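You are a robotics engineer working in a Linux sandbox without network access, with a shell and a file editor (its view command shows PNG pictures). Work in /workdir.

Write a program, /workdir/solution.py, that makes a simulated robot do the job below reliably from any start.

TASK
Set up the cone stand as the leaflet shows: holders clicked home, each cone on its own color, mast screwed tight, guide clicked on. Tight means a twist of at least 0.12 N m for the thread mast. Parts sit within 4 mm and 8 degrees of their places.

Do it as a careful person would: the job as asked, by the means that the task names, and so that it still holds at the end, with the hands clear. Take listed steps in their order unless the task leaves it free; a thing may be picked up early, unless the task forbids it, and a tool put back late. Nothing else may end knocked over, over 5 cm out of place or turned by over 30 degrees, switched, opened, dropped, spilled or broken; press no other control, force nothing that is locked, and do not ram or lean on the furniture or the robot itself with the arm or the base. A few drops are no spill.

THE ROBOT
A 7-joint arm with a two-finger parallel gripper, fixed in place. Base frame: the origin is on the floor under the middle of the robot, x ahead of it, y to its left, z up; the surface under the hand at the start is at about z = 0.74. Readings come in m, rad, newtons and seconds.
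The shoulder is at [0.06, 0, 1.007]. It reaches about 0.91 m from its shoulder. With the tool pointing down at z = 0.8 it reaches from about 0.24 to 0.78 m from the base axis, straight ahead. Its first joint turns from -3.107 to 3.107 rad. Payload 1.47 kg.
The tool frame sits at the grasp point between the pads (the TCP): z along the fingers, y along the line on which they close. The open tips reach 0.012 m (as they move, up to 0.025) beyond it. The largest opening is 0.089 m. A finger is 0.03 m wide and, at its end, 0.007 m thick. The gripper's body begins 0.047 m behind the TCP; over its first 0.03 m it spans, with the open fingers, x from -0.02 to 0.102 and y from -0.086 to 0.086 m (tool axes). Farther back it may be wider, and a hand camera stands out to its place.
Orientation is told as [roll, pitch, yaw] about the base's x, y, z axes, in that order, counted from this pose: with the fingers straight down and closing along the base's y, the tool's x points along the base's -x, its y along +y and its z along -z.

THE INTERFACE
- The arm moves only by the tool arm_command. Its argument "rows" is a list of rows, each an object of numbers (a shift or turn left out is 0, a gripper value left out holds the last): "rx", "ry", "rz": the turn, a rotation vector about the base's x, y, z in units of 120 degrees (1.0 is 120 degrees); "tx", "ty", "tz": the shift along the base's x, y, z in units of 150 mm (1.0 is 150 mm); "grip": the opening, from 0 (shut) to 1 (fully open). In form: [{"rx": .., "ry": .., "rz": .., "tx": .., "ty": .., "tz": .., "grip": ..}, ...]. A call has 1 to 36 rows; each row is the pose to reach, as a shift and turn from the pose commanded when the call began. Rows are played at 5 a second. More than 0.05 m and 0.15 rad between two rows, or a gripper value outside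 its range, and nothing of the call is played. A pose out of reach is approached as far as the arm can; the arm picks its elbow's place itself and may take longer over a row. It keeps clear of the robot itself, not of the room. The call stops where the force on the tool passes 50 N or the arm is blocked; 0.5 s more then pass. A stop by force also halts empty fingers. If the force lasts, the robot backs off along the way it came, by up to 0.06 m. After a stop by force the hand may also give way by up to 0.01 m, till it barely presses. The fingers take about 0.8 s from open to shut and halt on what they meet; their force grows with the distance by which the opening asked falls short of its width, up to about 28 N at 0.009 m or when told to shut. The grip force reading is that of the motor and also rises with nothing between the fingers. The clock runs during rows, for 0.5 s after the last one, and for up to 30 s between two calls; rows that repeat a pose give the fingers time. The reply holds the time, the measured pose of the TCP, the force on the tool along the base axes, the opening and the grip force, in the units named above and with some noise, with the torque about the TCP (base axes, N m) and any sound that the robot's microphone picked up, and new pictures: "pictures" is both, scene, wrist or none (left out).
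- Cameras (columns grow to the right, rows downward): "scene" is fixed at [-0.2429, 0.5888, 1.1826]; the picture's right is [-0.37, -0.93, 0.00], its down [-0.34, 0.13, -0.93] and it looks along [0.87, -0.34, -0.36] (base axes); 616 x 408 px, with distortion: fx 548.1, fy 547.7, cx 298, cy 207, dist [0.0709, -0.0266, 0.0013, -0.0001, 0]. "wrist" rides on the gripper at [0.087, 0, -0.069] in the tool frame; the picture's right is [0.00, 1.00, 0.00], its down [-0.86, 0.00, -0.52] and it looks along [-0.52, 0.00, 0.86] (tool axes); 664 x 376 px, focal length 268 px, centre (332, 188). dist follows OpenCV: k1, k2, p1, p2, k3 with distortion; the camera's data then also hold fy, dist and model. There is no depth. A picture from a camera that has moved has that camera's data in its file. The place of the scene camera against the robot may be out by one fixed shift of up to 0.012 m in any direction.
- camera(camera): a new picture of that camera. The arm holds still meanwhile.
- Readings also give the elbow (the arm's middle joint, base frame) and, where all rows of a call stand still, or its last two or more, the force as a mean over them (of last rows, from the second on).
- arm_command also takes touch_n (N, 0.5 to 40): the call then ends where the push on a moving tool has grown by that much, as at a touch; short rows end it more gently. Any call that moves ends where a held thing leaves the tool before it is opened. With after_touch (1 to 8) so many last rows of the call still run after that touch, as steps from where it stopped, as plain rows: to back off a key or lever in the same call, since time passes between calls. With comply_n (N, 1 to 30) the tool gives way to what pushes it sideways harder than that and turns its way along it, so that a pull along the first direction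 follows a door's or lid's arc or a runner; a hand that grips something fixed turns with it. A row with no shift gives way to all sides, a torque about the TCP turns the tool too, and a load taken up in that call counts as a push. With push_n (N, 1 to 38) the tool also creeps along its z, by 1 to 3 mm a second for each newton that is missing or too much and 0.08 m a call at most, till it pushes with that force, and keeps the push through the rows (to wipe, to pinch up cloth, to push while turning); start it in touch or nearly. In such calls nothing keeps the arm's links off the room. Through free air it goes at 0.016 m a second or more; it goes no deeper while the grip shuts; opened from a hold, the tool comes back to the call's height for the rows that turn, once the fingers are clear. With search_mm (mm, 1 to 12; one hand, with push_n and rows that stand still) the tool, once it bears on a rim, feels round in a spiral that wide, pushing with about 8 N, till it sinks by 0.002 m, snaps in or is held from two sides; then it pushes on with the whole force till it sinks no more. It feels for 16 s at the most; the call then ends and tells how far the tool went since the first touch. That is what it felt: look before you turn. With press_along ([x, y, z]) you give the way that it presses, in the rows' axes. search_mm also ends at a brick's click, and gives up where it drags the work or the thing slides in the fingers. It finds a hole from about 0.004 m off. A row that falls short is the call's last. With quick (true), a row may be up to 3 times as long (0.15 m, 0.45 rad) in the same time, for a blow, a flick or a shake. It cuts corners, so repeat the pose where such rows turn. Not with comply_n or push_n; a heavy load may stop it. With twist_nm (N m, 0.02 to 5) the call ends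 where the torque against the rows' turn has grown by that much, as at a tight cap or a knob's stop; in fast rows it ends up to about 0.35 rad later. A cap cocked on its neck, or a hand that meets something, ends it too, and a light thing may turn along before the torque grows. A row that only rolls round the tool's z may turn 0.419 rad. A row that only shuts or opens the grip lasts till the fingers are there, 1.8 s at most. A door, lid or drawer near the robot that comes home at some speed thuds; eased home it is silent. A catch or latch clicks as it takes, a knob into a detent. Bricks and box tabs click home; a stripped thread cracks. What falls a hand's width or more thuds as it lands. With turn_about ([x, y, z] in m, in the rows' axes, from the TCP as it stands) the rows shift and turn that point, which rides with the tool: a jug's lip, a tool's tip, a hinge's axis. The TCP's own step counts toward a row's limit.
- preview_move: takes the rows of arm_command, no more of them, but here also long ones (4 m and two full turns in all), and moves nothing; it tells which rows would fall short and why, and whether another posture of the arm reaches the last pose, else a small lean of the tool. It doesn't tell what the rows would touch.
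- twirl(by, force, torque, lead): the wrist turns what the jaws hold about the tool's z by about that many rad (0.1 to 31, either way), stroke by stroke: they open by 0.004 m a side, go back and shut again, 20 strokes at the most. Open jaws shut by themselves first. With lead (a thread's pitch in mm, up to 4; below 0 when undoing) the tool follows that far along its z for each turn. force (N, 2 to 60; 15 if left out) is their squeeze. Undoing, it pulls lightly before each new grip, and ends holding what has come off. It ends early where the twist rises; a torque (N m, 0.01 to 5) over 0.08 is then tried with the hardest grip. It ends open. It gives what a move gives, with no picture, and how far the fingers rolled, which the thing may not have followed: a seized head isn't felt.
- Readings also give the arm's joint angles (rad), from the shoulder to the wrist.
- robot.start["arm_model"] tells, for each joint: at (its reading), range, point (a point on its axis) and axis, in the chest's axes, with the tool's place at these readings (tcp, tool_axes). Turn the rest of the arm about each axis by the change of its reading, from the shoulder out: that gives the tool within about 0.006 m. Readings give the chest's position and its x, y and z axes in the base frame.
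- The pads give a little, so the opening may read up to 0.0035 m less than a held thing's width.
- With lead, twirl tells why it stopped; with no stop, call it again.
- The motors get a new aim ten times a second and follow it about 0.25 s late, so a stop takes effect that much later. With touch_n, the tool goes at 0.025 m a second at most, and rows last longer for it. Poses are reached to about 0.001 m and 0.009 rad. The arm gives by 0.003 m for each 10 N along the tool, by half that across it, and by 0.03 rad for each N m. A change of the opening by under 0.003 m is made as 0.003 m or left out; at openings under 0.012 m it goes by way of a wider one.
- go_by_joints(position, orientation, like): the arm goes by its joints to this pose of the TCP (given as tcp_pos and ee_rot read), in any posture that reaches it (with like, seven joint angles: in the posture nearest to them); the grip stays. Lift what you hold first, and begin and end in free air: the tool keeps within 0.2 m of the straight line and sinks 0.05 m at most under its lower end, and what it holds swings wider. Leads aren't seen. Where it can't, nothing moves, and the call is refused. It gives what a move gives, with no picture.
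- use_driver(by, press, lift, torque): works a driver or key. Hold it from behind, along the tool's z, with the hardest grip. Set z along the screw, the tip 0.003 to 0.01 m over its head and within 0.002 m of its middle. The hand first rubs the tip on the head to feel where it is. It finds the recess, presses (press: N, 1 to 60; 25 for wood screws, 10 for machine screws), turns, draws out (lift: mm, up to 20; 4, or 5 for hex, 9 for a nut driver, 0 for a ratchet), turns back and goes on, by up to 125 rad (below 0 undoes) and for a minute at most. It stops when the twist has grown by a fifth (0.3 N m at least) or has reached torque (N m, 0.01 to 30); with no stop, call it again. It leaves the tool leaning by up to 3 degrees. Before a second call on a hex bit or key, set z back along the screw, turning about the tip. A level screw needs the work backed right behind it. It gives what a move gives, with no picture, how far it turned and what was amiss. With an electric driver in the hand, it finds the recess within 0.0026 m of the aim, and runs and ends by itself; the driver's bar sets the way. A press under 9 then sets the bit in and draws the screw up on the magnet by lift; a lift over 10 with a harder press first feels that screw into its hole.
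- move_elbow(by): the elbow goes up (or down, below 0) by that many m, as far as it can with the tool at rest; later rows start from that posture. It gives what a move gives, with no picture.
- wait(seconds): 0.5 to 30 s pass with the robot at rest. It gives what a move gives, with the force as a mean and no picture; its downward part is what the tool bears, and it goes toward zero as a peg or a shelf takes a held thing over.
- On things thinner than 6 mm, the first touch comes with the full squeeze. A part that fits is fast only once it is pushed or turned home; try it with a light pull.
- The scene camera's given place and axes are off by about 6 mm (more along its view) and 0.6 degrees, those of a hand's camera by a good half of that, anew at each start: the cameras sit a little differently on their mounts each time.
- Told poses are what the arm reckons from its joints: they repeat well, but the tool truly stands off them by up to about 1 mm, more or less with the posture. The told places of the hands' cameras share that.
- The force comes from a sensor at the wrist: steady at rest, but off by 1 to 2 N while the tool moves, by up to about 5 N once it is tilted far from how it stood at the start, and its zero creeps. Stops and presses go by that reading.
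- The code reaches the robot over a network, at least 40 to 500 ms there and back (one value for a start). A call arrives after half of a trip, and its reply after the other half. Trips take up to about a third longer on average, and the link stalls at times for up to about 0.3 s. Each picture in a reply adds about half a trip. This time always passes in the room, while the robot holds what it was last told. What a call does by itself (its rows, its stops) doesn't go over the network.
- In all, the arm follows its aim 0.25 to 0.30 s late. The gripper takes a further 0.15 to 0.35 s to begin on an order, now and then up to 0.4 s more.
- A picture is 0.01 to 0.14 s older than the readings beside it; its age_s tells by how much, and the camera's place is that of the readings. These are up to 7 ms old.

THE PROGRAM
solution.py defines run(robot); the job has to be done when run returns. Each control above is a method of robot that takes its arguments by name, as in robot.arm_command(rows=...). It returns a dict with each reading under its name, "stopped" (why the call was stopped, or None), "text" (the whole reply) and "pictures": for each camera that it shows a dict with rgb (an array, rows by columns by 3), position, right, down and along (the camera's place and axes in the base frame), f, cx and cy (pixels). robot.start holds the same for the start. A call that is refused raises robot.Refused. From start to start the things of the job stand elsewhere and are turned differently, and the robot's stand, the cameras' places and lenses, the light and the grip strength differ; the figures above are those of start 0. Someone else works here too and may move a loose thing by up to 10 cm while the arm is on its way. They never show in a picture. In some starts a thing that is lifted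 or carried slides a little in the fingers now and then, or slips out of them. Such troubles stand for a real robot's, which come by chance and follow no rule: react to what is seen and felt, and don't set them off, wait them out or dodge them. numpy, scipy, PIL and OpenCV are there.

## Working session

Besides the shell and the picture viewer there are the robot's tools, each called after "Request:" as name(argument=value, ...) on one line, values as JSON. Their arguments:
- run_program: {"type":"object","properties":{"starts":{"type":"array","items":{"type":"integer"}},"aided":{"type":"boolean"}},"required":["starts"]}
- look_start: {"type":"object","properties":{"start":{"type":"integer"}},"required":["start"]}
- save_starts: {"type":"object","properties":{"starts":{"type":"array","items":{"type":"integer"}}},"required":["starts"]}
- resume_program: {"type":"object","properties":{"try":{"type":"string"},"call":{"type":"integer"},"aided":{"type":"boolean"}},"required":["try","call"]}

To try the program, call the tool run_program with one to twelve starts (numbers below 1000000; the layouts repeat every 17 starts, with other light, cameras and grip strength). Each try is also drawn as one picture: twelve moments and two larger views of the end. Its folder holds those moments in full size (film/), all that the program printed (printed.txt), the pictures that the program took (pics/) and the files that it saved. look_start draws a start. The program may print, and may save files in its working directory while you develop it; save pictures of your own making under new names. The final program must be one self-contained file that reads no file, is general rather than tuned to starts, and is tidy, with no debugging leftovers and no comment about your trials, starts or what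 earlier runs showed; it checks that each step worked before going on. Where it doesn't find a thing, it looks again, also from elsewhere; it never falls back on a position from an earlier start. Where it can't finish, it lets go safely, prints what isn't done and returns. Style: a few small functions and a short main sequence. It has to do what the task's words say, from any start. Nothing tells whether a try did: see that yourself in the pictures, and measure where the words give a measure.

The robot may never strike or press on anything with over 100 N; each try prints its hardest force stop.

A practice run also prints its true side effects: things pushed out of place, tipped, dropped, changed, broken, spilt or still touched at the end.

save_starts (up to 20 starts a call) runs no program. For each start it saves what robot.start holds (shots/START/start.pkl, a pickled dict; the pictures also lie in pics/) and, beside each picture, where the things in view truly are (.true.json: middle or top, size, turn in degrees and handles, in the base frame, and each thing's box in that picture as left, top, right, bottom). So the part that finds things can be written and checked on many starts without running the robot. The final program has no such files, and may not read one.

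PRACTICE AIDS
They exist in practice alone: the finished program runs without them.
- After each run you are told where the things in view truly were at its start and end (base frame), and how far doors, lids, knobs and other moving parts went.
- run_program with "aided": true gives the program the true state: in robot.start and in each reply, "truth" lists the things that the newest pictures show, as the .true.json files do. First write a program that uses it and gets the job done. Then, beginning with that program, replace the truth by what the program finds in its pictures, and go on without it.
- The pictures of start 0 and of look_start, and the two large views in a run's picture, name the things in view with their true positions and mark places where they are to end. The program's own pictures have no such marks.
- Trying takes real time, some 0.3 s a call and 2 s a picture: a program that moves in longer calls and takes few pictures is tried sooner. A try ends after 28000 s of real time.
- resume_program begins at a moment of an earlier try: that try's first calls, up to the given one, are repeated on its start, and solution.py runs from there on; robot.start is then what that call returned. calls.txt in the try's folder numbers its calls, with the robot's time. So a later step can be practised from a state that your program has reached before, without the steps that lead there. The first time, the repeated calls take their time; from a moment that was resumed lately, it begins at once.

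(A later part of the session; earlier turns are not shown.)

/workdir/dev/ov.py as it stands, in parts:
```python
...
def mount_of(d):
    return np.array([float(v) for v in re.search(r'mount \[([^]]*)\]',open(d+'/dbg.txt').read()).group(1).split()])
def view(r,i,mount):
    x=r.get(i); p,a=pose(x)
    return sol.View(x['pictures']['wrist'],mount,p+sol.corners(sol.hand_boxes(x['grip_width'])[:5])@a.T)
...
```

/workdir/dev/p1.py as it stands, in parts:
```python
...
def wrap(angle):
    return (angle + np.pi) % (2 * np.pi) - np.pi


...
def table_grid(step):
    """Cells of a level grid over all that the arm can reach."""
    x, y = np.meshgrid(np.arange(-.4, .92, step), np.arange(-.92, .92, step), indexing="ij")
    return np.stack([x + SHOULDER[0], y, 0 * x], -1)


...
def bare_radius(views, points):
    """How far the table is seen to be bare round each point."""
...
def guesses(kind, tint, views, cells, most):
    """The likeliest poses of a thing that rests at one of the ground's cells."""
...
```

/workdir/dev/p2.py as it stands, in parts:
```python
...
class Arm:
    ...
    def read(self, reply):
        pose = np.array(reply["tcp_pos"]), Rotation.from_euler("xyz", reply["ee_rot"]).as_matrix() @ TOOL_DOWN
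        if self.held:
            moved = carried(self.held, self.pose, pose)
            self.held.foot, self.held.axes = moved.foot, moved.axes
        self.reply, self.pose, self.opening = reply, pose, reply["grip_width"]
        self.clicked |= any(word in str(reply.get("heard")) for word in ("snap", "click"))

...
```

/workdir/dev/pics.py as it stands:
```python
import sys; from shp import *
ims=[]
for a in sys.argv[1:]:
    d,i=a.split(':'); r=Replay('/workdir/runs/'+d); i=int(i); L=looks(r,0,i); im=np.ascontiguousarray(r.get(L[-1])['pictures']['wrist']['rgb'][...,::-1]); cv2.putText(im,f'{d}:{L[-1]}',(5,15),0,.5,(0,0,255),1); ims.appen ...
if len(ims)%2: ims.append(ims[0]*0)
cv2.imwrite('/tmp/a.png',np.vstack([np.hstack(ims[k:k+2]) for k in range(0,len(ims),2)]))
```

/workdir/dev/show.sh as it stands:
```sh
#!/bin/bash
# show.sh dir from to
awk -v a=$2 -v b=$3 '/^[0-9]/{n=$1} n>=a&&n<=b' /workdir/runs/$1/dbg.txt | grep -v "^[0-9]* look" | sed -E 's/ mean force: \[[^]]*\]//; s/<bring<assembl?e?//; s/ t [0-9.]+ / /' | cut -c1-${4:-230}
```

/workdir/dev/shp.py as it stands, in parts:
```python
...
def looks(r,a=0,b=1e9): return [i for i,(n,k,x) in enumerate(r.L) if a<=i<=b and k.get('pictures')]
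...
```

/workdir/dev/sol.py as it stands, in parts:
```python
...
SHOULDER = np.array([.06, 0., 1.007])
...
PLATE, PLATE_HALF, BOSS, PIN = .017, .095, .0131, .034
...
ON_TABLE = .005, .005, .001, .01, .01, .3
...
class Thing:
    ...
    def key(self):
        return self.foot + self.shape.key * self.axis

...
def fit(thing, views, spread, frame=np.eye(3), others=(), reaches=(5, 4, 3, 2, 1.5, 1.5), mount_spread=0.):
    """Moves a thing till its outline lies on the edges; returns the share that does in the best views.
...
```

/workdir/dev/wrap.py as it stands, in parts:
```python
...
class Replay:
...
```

View /workdir/runs/029_start32/film.png

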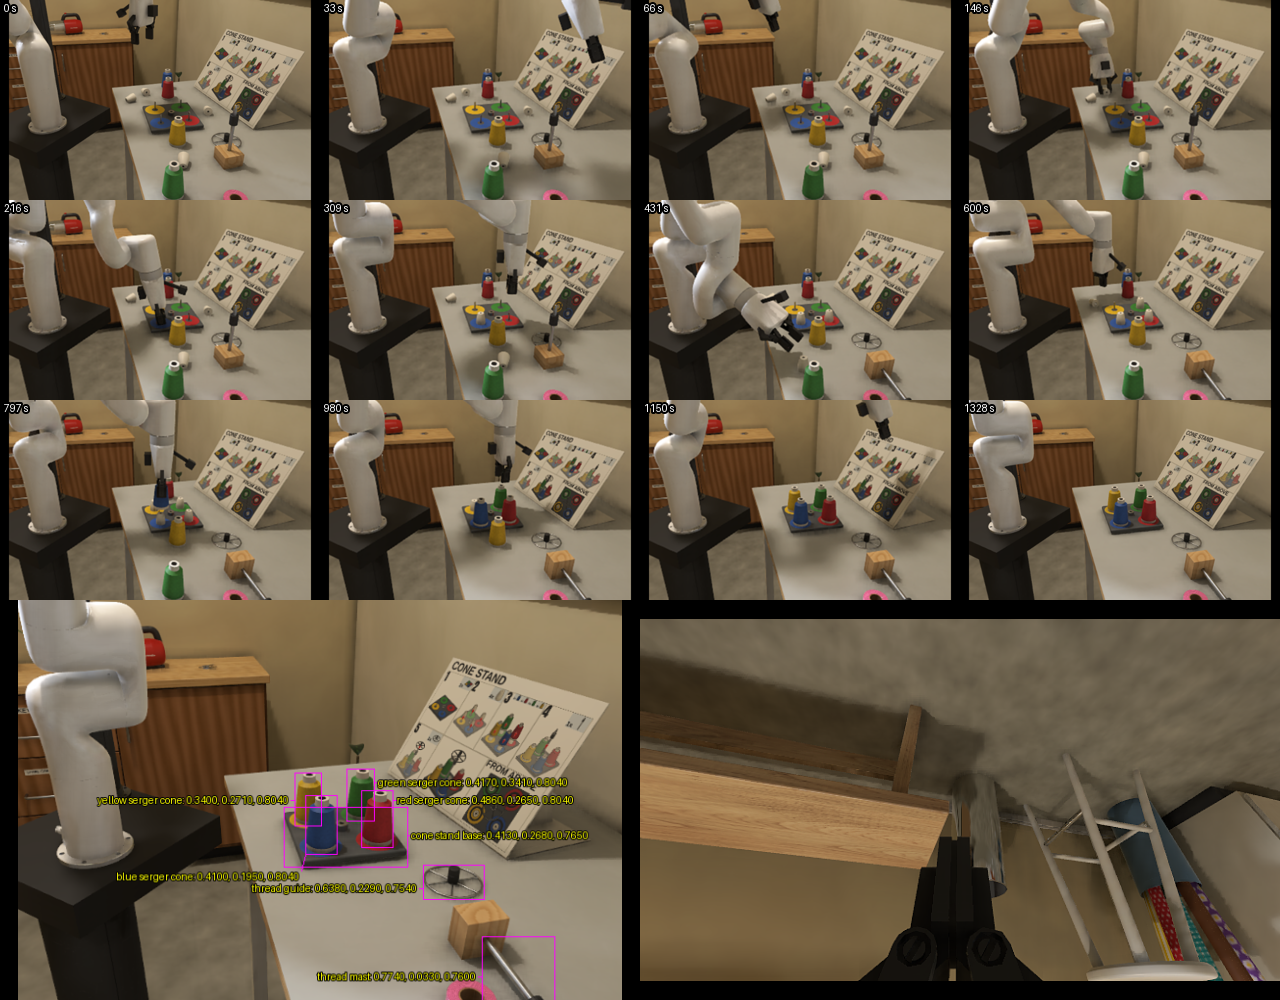

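```bash
cd /workdir/dev; grep -n -A12 SURVEY ../runs/029_start32/dbg.txt | head -12 | cut -c1-200; awk '{for(i=1;i<=NF;i++) if($i=="t"){t=$(i+1)}} t>300&&t<440' ../runs/029_start32/dbg.txt | grep -v "^[0-9]* look" | sed -E 's/ mean force: \[[^]]*\]//; s/<bring<assembl?e?//' | cut -c1-190; ls ../runs/029_start32/film
```

```text
39:  SURVEY None cpu 37 mount [ 0.0018 -0.0013  0.0095  0.0001  0.0056 -0.0089] [] leaflet [0.5766 0.5309 0.8757] spots 489
40-      blue cone [0.264 0.52  0.776] 0
41-      red cone [0.317 0.427 0.776] 0
42-      green cone [ 0.594 -0.07   0.775] 0
43-      yellow cone [0.506 0.134 0.775] 0
44-      mast [ 0.158 -0.525  0.752] 86
45-      guide [0.639 0.229 0.761] 0
46-      holder [0.568 0.048 0.756] 99
47-      holder [0.2   0.314 0.756] 99
48-      holder [0.518 0.377 0.756] 99
49-      holder [0.214 0.404 0.756] 99
50-51 grip<reach_for<take<turn_over<bring<assemble 2  t 128.5 [0.4098, 0.2705, 0.9821] F [0.2, -0.1, 0.3] w 0.0451 0.1 q357 [ 0.5  0.1 -2.3] mean force: [0.1, -0.08, 0.3]
115 grip<take 2  t 300.3 [0.4778, 0.0607, 0.7683] F [0.4, -0.4, 0.5] w 0.0312 27.5 q357 [ 0.7 -0.4  2. ]
116 move<lift<take 6  t 302.4 [0.4776, 0.0613, 0.8181] F [0.3, -0.2, -0.1] w 0.0312 27.9 q357 [ 0.9 -0.2  1.9]
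118 travel 27  t 309.1 [0.4895, 0.2646, 0.8944] F [0.2, -0.1, -0.1] w 0.0312 27.6 q357 [ 1.1 -0.4  0.3]
119 travel 6  t 311.1 [0.4892, 0.2643, 0.845] F [0.3, -0.1, 0.3] w 0.0312 28.1 q357 [ 1.  -0.5  0.4]
    fit measure_held holder [0.4899 0.2641 0.8168] d [ 0.8  0.1 -0.3] turn 0.3 tilt 0.6 q 0.91
    fit measure_base base [0.4154 0.2681 0.7577] d [-0.   0.1  0. ] turn 0.0 tilt 0.0 q 0.97
121 move<line_up<insert 4  t 314.1 [0.488, 0.264, 0.8253] F [0.0, -0.1, 0.0] w 0.0312 27.8 q357 [ 1.  -0.6  0.4]
    fit measure_held holder [0.4885 0.2638 0.7969] d [-0.2 -0.  -0.1] turn 0.0 tilt 0.6 q 0.94
    fit measure_base base [0.4153 0.2681 0.7577] d [-0.2 -0.1  0. ] turn 0.0 tilt 0.0 q 0.95
123 feel<insert 32 {'touch_n': 10} t 320.1 [0.4883, 0.2644, 0.8037] F [1.1, 0.5, -3.1] w 0.0308 28.0 q357 [ 1.  -0.7  0.5] stopped in row 19: TOUCH
124 feel<press 35 {'touch_n': 28} t 326.0 [0.4884, 0.2641, 0.7849] F [-1.6, -2.8, 1.5] w 0.0308 27.4 q357 [ 0.9 -0.7  0.5] heard: snap stopped in row 25: TOUCH
125 grip<let_go 2  t 327.7 [0.4887, 0.2646, 0.784] F [0.5, -0.3, 0.1] w 0.0449 0.1 q357 [ 0.9 -0.7  0.5]
126 move<let_go 7  t 329.9 [0.4887, 0.2647, 0.8533] F [-0.2, 0.0, 0.0] w 0.0449 0.1 q357 [ 1.  -0.5  0.4]
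    fit sits holder [0.4887 0.264  0.7577] d [-0.  -0.2  0.1] turn 0.5 tilt 0.5 q 0.93
129 rise_clear<reach_for<take<turn_over<bring<as 16  t 335.6 [0.4879, 0.2644, 1.0795] F [0.5, -0.2, -0.1] w 0.0449 0.1 q357 [ 1.3 -0.2  0.2]
130 jump<rise_clear<reach_for<take<turn_over<bri 0  t 337.6 [0.4687, 0.2516, 1.0602] F [0.2, -0.1, 0.3] w 0.0449 0.0 q357 [ 0.6  0.4 -0.3]
131 grip<reach_for<take<turn_over 2  t 338.8 [0.4687, 0.2519, 1.0603] F [0.2, 0.0, 0.4] w 0.0449 0.1 q357 [ 0.6  0.4 -0.3]
133 travel<reach_for<take<turn_over 27  t 345.5 [0.5642, 0.0653, 1.0605] F [0.2, -0.2, -0.1] w 0.0449 0.1 q357 [ 0.4  0.1 -1.8]
134 travel<reach_for<take<turn_over 14  t 349.1 [0.5686, 0.0474, 0.8446] F [-0.1, -0.4, 0.3] w 0.0449 0.1 q357 [ 0.4  0.1 -2. ]
    fit spot_it holder [0.5622 0.0635 0.7583] d [ 0.5 -0.2 -0.1] turn 0.1 tilt 99.3 q 0.92
136 move<reach_for<take<turn_over 4  t 352.1 [0.5689, 0.0462, 0.8296] F [0.1, -0.1, 0.0] w 0.0449 0.0 q357 [ 0.4  0.1 -2. ]
137 feel<reach_for<take<turn_over 18 {'touch_n': 5} t 356.5 [0.5689, 0.0467, 0.7696] F [0.1, -0.2, 0.0] w 0.0449 0.1 q357 [ 0.3  0.  -2. ]
138 grip<take<turn_over 2  t 358.9 [0.5689, 0.0465, 0.7696] F [0.0, -0.4, 0.2] w 0.0328 28.0 q357 [ 0.3  0.  -2. ]
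139 move<lift<take<turn_over 6  t 361.0 [0.5692, 0.0469, 0.8198] F [0.3, -0.3, 0.1] w 0.0328 27.9 q357 [ 0.4  0.1 -2. ]
141 travel<turn_over 27  t 372.9 [0.6184, 0.0386, 0.8194] F [0.2, -0.1, 0.1] w 0.0328 28.0 q357 [-0.3 -0.   0.6]
142 travel<turn_over 14  t 376.6 [0.6401, 0.033, 0.8006] F [0.4, -0.2, -0.3] w 0.0328 28.1 q357 [-0.5  0.1  1.6]
143 feel<turn_over 28 {'touch_n': 3} t 382.3 [0.6402, 0.0333, 0.7697] F [-0.2, -0.2, 0.9] w 0.0328 27.5 q357 [-0.4  0.1  1.6] stopped in row 25: TOUCH
144 grip<let_go<turn_over 2  t 384.2 [0.6402, 0.0332, 0.7697] F [0.2, -0.1, 0.1] w 0.0464 0.1 q357 [-0.4  0.1  1.6]
145 move<let_go<turn_over 7  t 386.4 [0.6401, 0.0399, 0.8391] F [0.5, -0.4, 0.0] w 0.0469 0.0 q357 [-0.5  0.1  1.6]
146 grip<reach_for<take<turn_over 2  t 387.7 [0.64, 0.0398, 0.839] F [0.4, 0.1, -0.1] w 0.0469 0.1 q357 [-0.5  0.1  1.6]
148 travel<reach_for<take<turn_over 27  t 394.3 [0.6406, 0.0369, 0.8456] F [0.6, -0.4, 0.0] w 0.0464 0.0 q357 [ 0.1  0.1 -0.9]
149 travel<reach_for<take<turn_over 16  t 398.4 [0.6404, 0.035, 0.8463] F [0.5, -0.2, -0.2] w 0.0469 0.1 q357 [ 0.1 -0.4 -1.1]
    fit spot_it holder [0.6474 0.015  0.7577] d [ 7.2 -0.3 -1.5] turn 1.1 tilt 99.8 q 0.98
151 move<reach_for<take<turn_over 4  t 401.3 [0.6465, 0.035, 0.8307] F [0.5, 0.2, -0.2] w 0.0469 0.0 q357 [ 0.1 -0.5 -1.1]
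152 feel<reach_for<take<turn_over 17 {'touch_n': 5} t 405.6 [0.6467, 0.035, 0.7705] F [0.6, 0.0, -0.2] w 0.0464 0.1 q357 [ 0.1 -0.5 -1.1]
153 grip<take<turn_over 2  t 408.0 [0.6467, 0.035, 0.7707] F [0.4, -0.2, -0.1] w 0.0304 28.7 q357 [ 0.1 -0.5 -1.1]
154 move<lift<take<turn_over 6  t 410.0 [0.6473, 0.0349, 0.8205] F [0.3, -0.3, -0.1] w 0.0304 27.7 q357 [ 0.1 -0.5 -1.1]
156 travel<turn_over 27  t 419.0 [0.5421, 0.005, 0.8203] F [0.2, -0.2, -0.1] w 0.0304 27.5 q357 [ 0.   0.1 -0.1]
157 travel<turn_over 9  t 421.7 [0.5199, -0.0001, 0.7985] F [0.1, -0.4, 0.2] w 0.0304 27.8 q357 [ 0.2  0.  -0.1]
158 feel<turn_over 28 {'touch_n': 3} t 427.5 [0.5197, 0.0004, 0.7671] F [0.0, -0.4, 0.7] w 0.0304 28.0 q357 [ 0.2  0.  -0.1] stopped in row 25: TOUCH
159 grip<let_go<turn_over 2  t 429.1 [0.5197, 0.0004, 0.7671] F [0.6, -0.3, 0.2] w 0.0444 0.0 q357 [ 0.2  0.  -0.1]
160 move<let_go<turn_over 7  t 431.4 [0.4847, -0.0, 0.8278] F [0.5, -0.1, 0.2] w 0.0444 0.0 q357 [ 0.2  0.  -0.1]
161 grip<reach_for<take 2  t 432.7 [0.4848, 0.0001, 0.8277] F [0.6, -0.2, 0.2] w 0.0444 0.0 q357 [ 0.2  0.  -0.1]
163 travel<reach_for<take 19  t 437.8 [0.5282, 0.0006, 0.8433] F [0.6, 0.0, 0.2] w 0.0444 0.1 q357 [-0.3  0.1  0.2]
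    fit spot_it holder [0.5285 0.0006 0.7406] d [ 0.2  0.3 -0. ] turn 0.3 tilt 0.3 q 0.96
00_0s.png
01_33s.png
02_66s.png
03_146s.png
04_216s.png
05_309s.png
06_431s.png
07_600s.png
08_797s.png
09_980s.png
10_1150s.png
11_1328s.png
```

```bash
cd /workdir/dev; ./show.sh 029_start29 308 317 170;  ./show.sh 029_start30 399 407 170; ./show.sh 029_start40 414 422 170; ./show.sh 029_start30 97 106 250; ./show.sh 029_start33 247 253 250; for a in "24 222" "24 417" "25 226"; do set -- $a; ./show.sh 029_start$1 $(($2-1)) $2 | grep spot_it; ./show.sh 029_start$1 $(($2+25)) $(($2+45)) | grep -A10 SURVEY | grep "^      " | grep -E "holder|yellow|red"; done; python3 pics.py 029_start29:316 029_start30:407 029_start40:422 029_start26:250
```

```text
309 travel 26  [0.5005, 0.2365, 0.938] F [-0.3, -0.7, 0.6] w 0.022 27.8 q357 [ 0.3  0.3 -0.2]
    fit measure_held mast [0.5064 0.2396 0.7947] d [ 0.7 -0.2 -0.5] turn 0.4 tilt 0.4 q 0.73
    fit measure_base base [0.5059 0.2397 0.757 ] d [-0.1  0.5  0. ] turn 0.0 tilt 0.0 q 0.99
311 move<line_up<insert 3  [0.5001, 0.2359, 0.9317] F [-0.2, -0.6, 0.7] w 0.022 27.7 q357 [ 0.3  0.3 -0.2]
    fit measure_held mast [0.506  0.2393 0.7882] d [ 0.1  0.3 -0.1] turn 0.1 tilt 0.5 q 0.76
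    fit measure_base base [0.506  0.2395 0.757 ] d [ 0.1 -0.2  0. ] turn 0.0 tilt 0.0 q 0.98
313 feel<insert 26 {'touch_n': 4} [0.5009, 0.2364, 0.9048] F [3.5, 1.3, -1.3] w 0.022 27.8 q357 [ 0.4  0.2 -0.2] stopped in row 21: TOUCH
314 grip<let_go 2  [0.501, 0.2364, 0.9048] F [-0.2, -0.7, 1.3] w 0.0356 0.0 q357 [ 0.4  0.2 -0.2]
315 move<let_go 7  [0.4839, 0.2268, 0.9729] F [-0.2, -0.6, 1.2] w 0.0356 0.3 q357 [ 0.3  0.3 -0.3]
    fit sits mast [0.5017 0.2393 0.7631] d [-4.2 -0.2  5.6] turn 1.5 tilt 1.5 q 0.71
  PRINT Looking again: the mast does not show in its place.
317 grip<let_go<free_hand 2  [0.4838, 0.2269, 0.9727] F [-0.2, -0.5, 1.3] w 0.0496 0.1 q357 [ 0.3  0.3 -0.3]
400 travel 25  [0.5049, 0.3613, 0.939] F [0.3, 0.7, -0.5] w 0.0216 28.1 q357 [ 0.3  0.1 -0.2] stops so far: 1
    fit measure_held mast [0.5091 0.3656 0.7931] d [ 0.5 -0.2 -2.3] turn 0.4 tilt 0.1 q 0.78
    fit measure_base base [0.5094 0.3653 0.7571] d [-0.1 -0.3  0. ] turn 0.0 tilt 0.0 q 1.00
402 move<line_up<insert 3  [0.5051, 0.3617, 0.9347] F [0.1, 0.6, -0.6] w 0.0216 28.0 q357 [ 0.3  0.1 -0.2] stops so far: 1
    fit measure_held mast [0.5092 0.3659 0.7891] d [-0.2 -0.1  0.4] turn 0.0 tilt 0.2 q 0.81
    fit measure_base base [0.5094 0.3654 0.7571] d [-0.  0.  0.] turn 0.0 tilt 0.0 q 1.00
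404 feel<insert 27 {'touch_n': 4} [0.5055, 0.3611, 0.9065] F [0.2, 0.8, 0.6] w 0.0216 28.0 q357 [ 0.3  0.1 -0.2] stops so far: 1 stopped in row 24: TOUCH
405 grip<let_go 2  [0.5055, 0.3611, 0.9065] F [0.2, 0.7, 0.3] w 0.0355 0.1 q357 [ 0.3  0.1 -0.2] stops so far: 1
406 move<let_go 7  [0.4916, 0.3472, 0.9735] F [0.2, 0.7, 0.3] w 0.0355 0.0 q357 [ 0.3  0.2 -0.3] stops so far: 1
    fit sits mast [0.5056 0.3671 0.7638] d [-3.8  1.7  6.2] turn 1.4 tilt 1.4 q 0.77
  PRINT Looking again: the mast does not show in its place.
415 travel 20  [0.6123, 0.3198, 0.9388] F [-0.4, 0.6, -1.4] w 0.022 28.2 q357 [ 0.4 -0.3  0.2]
    fit measure_held mast [0.6177 0.3226 0.7939] d [ 0.2 -0.6 -2. ] turn 0.4 tilt 0.3 q 0.78
    fit measure_base base [0.6181 0.3223 0.7578] d [ 0.  -0.5  0. ] turn 0.0 tilt 0.0 q 0.99
417 move<line_up<insert 3  [0.6131, 0.3193, 0.9346] F [-0.2, 0.7, -1.4] w 0.022 27.8 q357 [ 0.4 -0.3  0.2]
    fit measure_held mast [0.6184 0.3226 0.789 ] d [-0.1  0.5 -0.4] turn 0.0 tilt 0.3 q 0.71
    fit measure_base base [0.6181 0.3228 0.7578] d [-0.   0.5  0. ] turn 0.0 tilt 0.0 q 1.00
419 feel<insert 26 {'touch_n': 4} [0.613, 0.3196, 0.9057] F [-0.5, 0.7, -1.1] w 0.022 27.7 q357 [ 0.4 -0.4  0.3] stopped in row 22: TOUCH
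420 grip<let_go 2  [0.613, 0.3195, 0.9057] F [-0.3, 0.5, -0.9] w 0.0356 0.1 q357 [ 0.4 -0.4  0.3]
421 move<let_go 7  [0.5963, 0.3096, 0.9733] F [-0.3, 0.6, -0.7] w 0.0356 0.1 q357 [ 0.5 -0.2  0.2]
    fit sits mast [0.612  0.3257 0.7629] d [-6.1  3.   4.6] turn 2.4 tilt 2.4 q 0.76
  PRINT Looking again: the mast does not show in its place.
98 travel<turn_over 27  [0.2599, 0.3966, 0.8455] F [0.5, -0.2, 0.1] w 0.0328 27.8 q357 [-0.3 -0.4  0.4]
99 travel<turn_over 11  [0.2523, 0.4097, 0.7972] F [0.7, 0.0, 0.5] w 0.0328 27.9 q357 [2.4 0.  0.6]
100 feel<turn_over 28 {'touch_n': 3} [0.2523, 0.4098, 0.7669] F [0.8, -0.1, 0.7] w 0.0328 28.0 q357 [2.5 0.1 0.6] stopped in row 24: TOUCH
101 grip<let_go<turn_over 2  [0.2523, 0.4098, 0.7669] F [0.7, -0.1, 0.6] w 0.0467 0.1 q357 [2.5 0.1 0.6]
102 move<let_go<turn_over 7  [0.2342, 0.3797, 0.827] F [0.6, 0.1, 0.4] w 0.0467 0.1 q357 [2.4 0.1 0.5]
104 rise_clear<reach_for<take 17  [0.2337, 0.3802, 0.8871] F [0.6, 0.9, 0.7] w 0.0467 0.0 q357 [2.4 0.1 0.2] stops so far: 1 stopped in row 5: the arm was blocked (arm near the robot's body); the commanded pose is now the measured one
  PRINT Looking again: the arm did not arrive (stopped in row 5: the arm was blocked (arm near the robot's body); the commanded pose is now the measured one).
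105 grip<let_go<free_hand 2  [0.2338, 0.3802, 0.887] F [0.6, 0.1, 0.5] w 0.0608 0.1 q357 [2.4 0.1 0.2] stops so far: 1
106 move<let_go<free_hand 7  [0.2184, 0.3558, 0.9367] F [0.6, 0.0, 0.3] w 0.0608 0.0 q357 [ 3.   0.5 -0.2] out of reach, approached as far as the arm can: row 5 (row 5: the arm would meet the robot's body; short by 0.012 m and 0.0 rad) stops so far: 
247 move<reach_for<take<turn_over 3  [0.4843, 0.2313, 0.8445] F [0.6, -0.4, 0.5] w 0.0563 0.1 q357 [ 0.4 -0.1 -1.2]
248 feel<reach_for<take<turn_over 18 {'touch_n': 5} [0.4843, 0.2308, 0.784] F [0.2, -0.3, 0.4] w 0.0563 0.1 q357 [ 0.3 -0.2 -1.1]
249 grip<take<turn_over 2  [0.4842, 0.2308, 0.7841] F [0.3, -0.4, 0.3] w 0.0419 27.7 q357 [ 0.3 -0.2 -1.1]
250 move<lift<take<turn_over 6  [0.4841, 0.2311, 0.8344] F [0.4, -0.3, 0.3] w 0.0419 27.6 q357 [ 0.4 -0.1 -1.2]
252 travel<turn_over 17  [0.4378, 0.2786, 0.8588] F [0.3, -0.1, 0.2] w 0.0312 0.1 q357 [ 0.4 -0.1 -1. ] stopped in row 7: the held thing left the tool; the commanded pose is now the measured one
  PRINT Looking again: the holder is no longer in the hand.
253 grip<let_go<free_hand 2  [0.438, 0.2783, 0.8589] F [0.3, -0.4, 0.5] w 0.0451 0.0 q357 [ 0.4 -0.1 -1. ]
    fit spot_it holder [0.2069 0.4611 0.7397] d [-1.5 12.9 -0. ] turn 0.0 tilt 0.0 q 0.19
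      red cone [0.26  0.55  0.774] 0
      yellow cone [0.795 0.22  0.775] 0
      holder [0.505 0.142 0.754] 99
      holder [0.222 0.504 0.754] 99
    fit spot_it yellow cone [0.7845 0.2293 0.7398] d [-11.2   9.1   0. ] turn 0.0 tilt 0.3 q 0.11
      yellow cone [0.754 0.289 0.775] 0
    fit spot_it red cone [0.3982 0.387  0.7398] d [12.7  5.1 -0.1] turn 0.2 tilt 0.1 q 0.12
      yellow cone [0.67  0.056 0.775] 0
      red cone [0.439 0.436 0.775] 0
```

View /tmp/a.png

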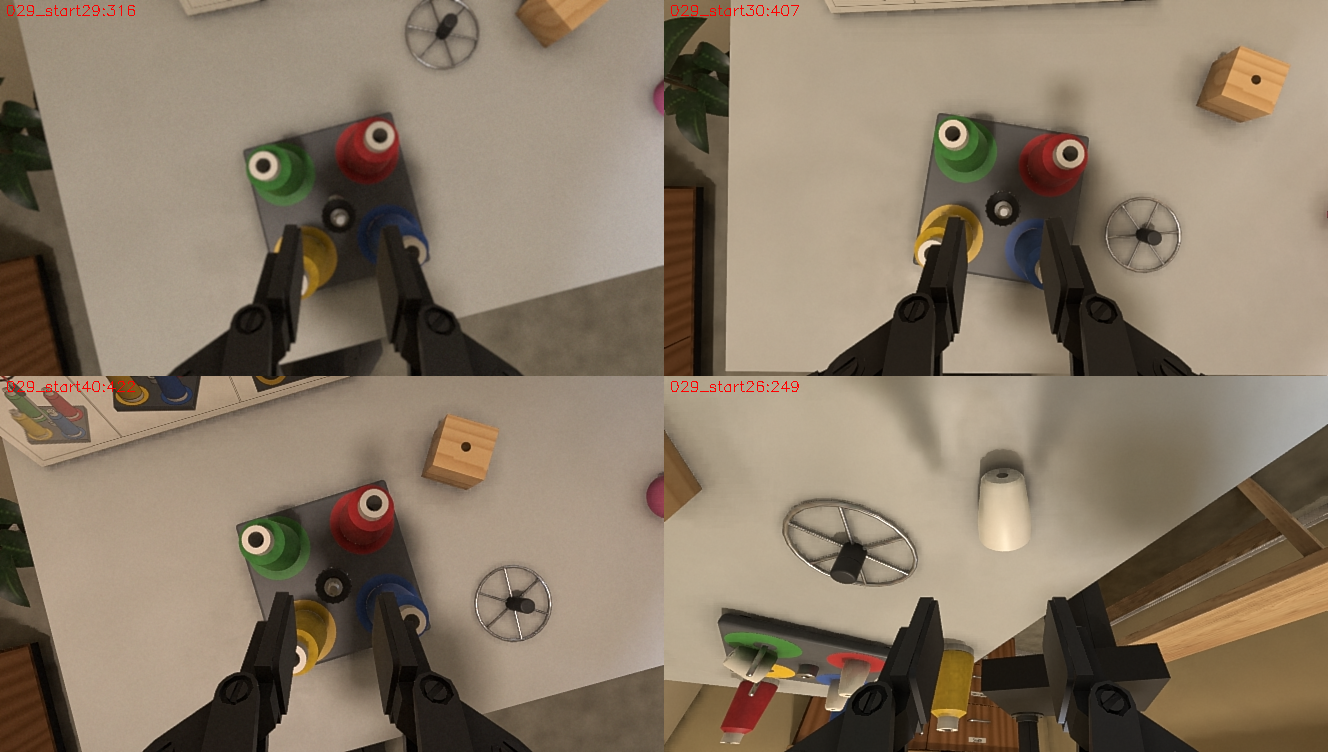

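```bash
cd /workdir/dev; cat > st.py <<'E'
import sys,glob,re,pickle,numpy as np,wrap
for d in sorted(glob.glob('/workdir/runs/'+sys.argv[1]+'*')):
    r=wrap.Replay(d); E=[(x['elbow'][2],i) for i,(n,k,x) in enumerate(r.L) if isinstance(x,dict) and 'elbow' in x]
    T=open(d+'/dbg.txt').read(); pecks=[];cur=0
    for l in T.split('\n'):
        if 'feel<insert' in l and 'touch_n' in l: cur+=1
        elif 'grip<let_go<bring' in l: pecks.append(cur); cur=0
    presses=re.findall(r"feel<press<(\w+).*'touch_n': (\d+).*heard: snap",T)
    print(d[-8:],'elbow min %.2f@%d'%min(E),'pecks',''.join(map(str,pecks)),'snaps',' '.join(a[0]+b for a,b in presses),'clickhome',T.count('feel<click_home'),'twirls',T.count("'lead'"),'turnovers',T.count('grip<take<turn_over'))
E
python3 st.py 029; python3 - <<'E'
import wrap
r=wrap.Replay('/workdir/runs/029_start30')
for i in range(96,110):
    x=r.L[i][2]
    if 'elbow' in x: print(i,r.L[i][0],x['joint angles'],x['elbow'])
E
```

```text
_start24 elbow min 0.98@129 pecks 1112111111 snaps b28 b28 b36 b28 b28 clickhome 0 twirls 3 turnovers 9
_start25 elbow min 1.14@162 pecks 1111111111 snaps b28 b28 b28 b36 b36 clickhome 0 twirls 3 turnovers 5
_start26 elbow min 1.03@66 pecks 11 snaps b28 b28 clickhome 0 twirls 0 turnovers 6
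_start27 elbow min 1.09@183 pecks 1111111111 snaps b28 b28 c28 c28 b36 clickhome 2 twirls 3 turnovers 6
_start28 elbow min 0.99@301 pecks 1211111111 snaps b28 b28 c28 c28 b36 clickhome 2 twirls 3 turnovers 8
_start29 elbow min 1.13@92 pecks 1111111111 snaps b28 b36 b28 b28 b40 clickhome 0 twirls 3 turnovers 7
_start30 elbow min 1.08@182 pecks 1111111111 snaps b28 b28 b28 b28 b28 clickhome 0 twirls 3 turnovers 7
_start31 elbow min 1.11@283 pecks 1111111131 snaps c28 c28 c28 b28 b28 clickhome 3 twirls 3 turnovers 4
_start32 elbow min 1.16@96 pecks 11111111 snaps b28 b28 b28 b28 clickhome 0 twirls 0 turnovers 6
_start33 elbow min 1.14@357 pecks 1111111111 snaps b36 b28 c28 b28 b36 clickhome 1 twirls 3 turnovers 9
_start37 elbow min 1.03@97 pecks 1111111121 snaps b28 c28 b28 b28 b36 clickhome 1 twirls 3 turnovers 5
_start40 elbow min 1.08@190 pecks 1111111111 snaps b28 b28 c28 c28 b36 clickhome 2 twirls 3 turnovers 9
96 arm_command [1.333, 0.14, -0.476, 2.36, 0.571, 0.82, 0.939] [0.104, 0.0791, 1.2909]
98 arm_command [1.351, -0.04, -0.298, 2.677, -0.36, 0.07, 0.387] [0.0829, 0.0341, 1.302]
99 arm_command [-1.22, -0.845, 2.449, 2.768, 0.045, -1.283, 0.595] [0.007, 0.2431, 1.1709]
100 arm_command [-1.253, -0.979, 2.51, 2.705, 0.096, -1.34, 0.641] [0.0059, 0.2631, 1.1351]
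101 arm_command [-1.253, -0.979, 2.51, 2.705, 0.096, -1.34, 0.641] [0.0059, 0.2631, 1.1351]
102 arm_command [-1.169, -0.681, 2.426, 2.922, 0.059, -1.293, 0.511] [0.0078, 0.2108, 1.2102]
104 arm_command [-1.15, -0.213, 2.412, 3.009, 0.145, -1.054, 0.161] [0.0509, 0.1059, 1.2849]
105 arm_command [-1.15, -0.215, 2.412, 3.009, 0.147, -1.054, 0.161] [0.0509, 0.1059, 1.2849]
106 arm_command [-1.548, 0.239, 2.978, 3.114, 0.494, -0.831, -0.188] [0.069, -0.0189, 1.304]
108 arm_command [-1.222, 0.668, 2.943, 2.656, 1.747, -0.695, -1.522] [0.1179, -0.1289, 1.269]
109 go_by_joints [0.531, -0.443, 0.56, 2.346, 0.422, 0.656, -0.309] [-0.0281, -0.019, 1.291]
```

```bash
cd /workdir/dev; cat > t6.py <<'E'
from shp import *
import glob,sys
for d in sorted(glob.glob('/workdir/runs/029*'))+sorted(glob.glob('/workdir/runs/028*')):
    r=Replay(d); m=mount_of(d); T=open(d+'/dbg.txt').read(); n=int(re.findall(r'\n(\d+) ',T[:T.index('SURVEY')])[-1])
    V=[view(r,i,m) for i in looks(r,0,n)][-14:]
    b=np.array([float(x) for x in re.search(r'fit calibrate base \[([^]]*)\]',T).group(1).split()])
    cells=table_grid(.004).reshape(-1,3); cells=cells[np.abs(np.linalg.norm((cells - SHOULDER)[:, :2], axis=1) - .54) < .34]; cells[:,2]=b[2]-PLATE
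    cells=cells[bare_radius(V,cells)<.025]
    out=[]
    for s,t in guesses('mast','dark',V,cells,12):
        q=fit(t,V,ON_TABLE,reaches=(3,3,2,1.5,1.5)); out.append((q,s,t))
    up=max([o for o in out if o[2].upright],key=lambda o:o[0],default=None); ly=max([o for o in out if not o[2].upright],key=lambda o:o[0],default=None)
    print(d[-7:],'up',up and '%.2f %.2f %s'%(up[0],up[1],up[2].key.round(2)),'lying',ly and '%.2f %.2f %s dist %.2f'%(ly[0],ly[1],ly[2].key.round(2),np.linalg.norm(ly[2].key-b)),flush=True)
E
python3 t6.py
```

```text
start24 up 0.70 0.63 [0.68 0.19 0.88] lying 0.47 0.56 [ 0.19 -0.47  0.75] dist 0.88
start25 up 0.66 0.58 [0.79 0.06 0.88] lying 0.46 0.54 [0.54 0.14 0.75] dist 0.11
start26 up 0.69 0.60 [0.7  0.25 0.88] lying 0.56 0.50 [0.44 0.28 0.75] dist 0.10
start27 up 0.71 0.57 [0.85 0.11 0.88] lying 0.47 0.56 [0.7  0.34 0.75] dist 0.11
start28 up 0.70 0.57 [0.58 0.16 0.88] lying 0.59 0.54 [-0.23  0.1   0.75] dist 0.62
start29 up 0.66 0.64 [0.85 0.13 0.88] lying 0.48 0.54 [0.61 0.28 0.75] dist 0.11
start30 up 0.70 0.68 [0.81 0.26 0.88] lying 0.36 0.60 [ 0.26 -0.36  0.75] dist 0.77
start31 up 0.69 0.61 [0.6  0.11 0.88] lying 0.62 0.55 [0.84 0.19 0.75] dist 0.42
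start32 up 0.66 0.58 [0.67 0.13 0.88] lying 0.50 0.63 [ 0.16 -0.52  0.75] dist 0.83
start33 up 0.68 0.63 [0.78 0.07 0.88] lying 0.53 0.56 [-0.    0.22  0.75] dist 0.50
start37 up 0.68 0.63 [0.85 0.06 0.88] lying 0.47 0.55 [0.58 0.18 0.75] dist 0.11
start40 up 0.69 0.62 [0.82 0.27 0.88] lying 0.41 0.54 [0.72 0.37 0.75] dist 0.11
start17 up 0.72 0.59 [0.66 0.16 0.88] lying 0.48 0.61 [ 0.19 -0.48  0.75] dist 0.97
start18 up 0.68 0.57 [0.77 0.05 0.88] lying 0.50 0.52 [ 0.2  -0.35  0.75] dist 0.67
start20 up 0.66 0.61 [0.85 0.06 0.88] lying 0.51 0.53 [0.68 0.35 0.75] dist 0.29
start21 up 0.67 0.60 [0.72 0.12 0.88] lying 0.60 0.58 [ 0.15 -0.57  0.75] dist 0.87
start22 up 0.71 0.62 [0.76 0.05 0.88] lying 0.54 0.58 [-0.06  0.22  0.75] dist 0.55
start23 up 0.69 0.66 [0.82 0.27 0.88] lying 0.43 0.52 [-0.01  0.23  0.75] dist 0.63
```

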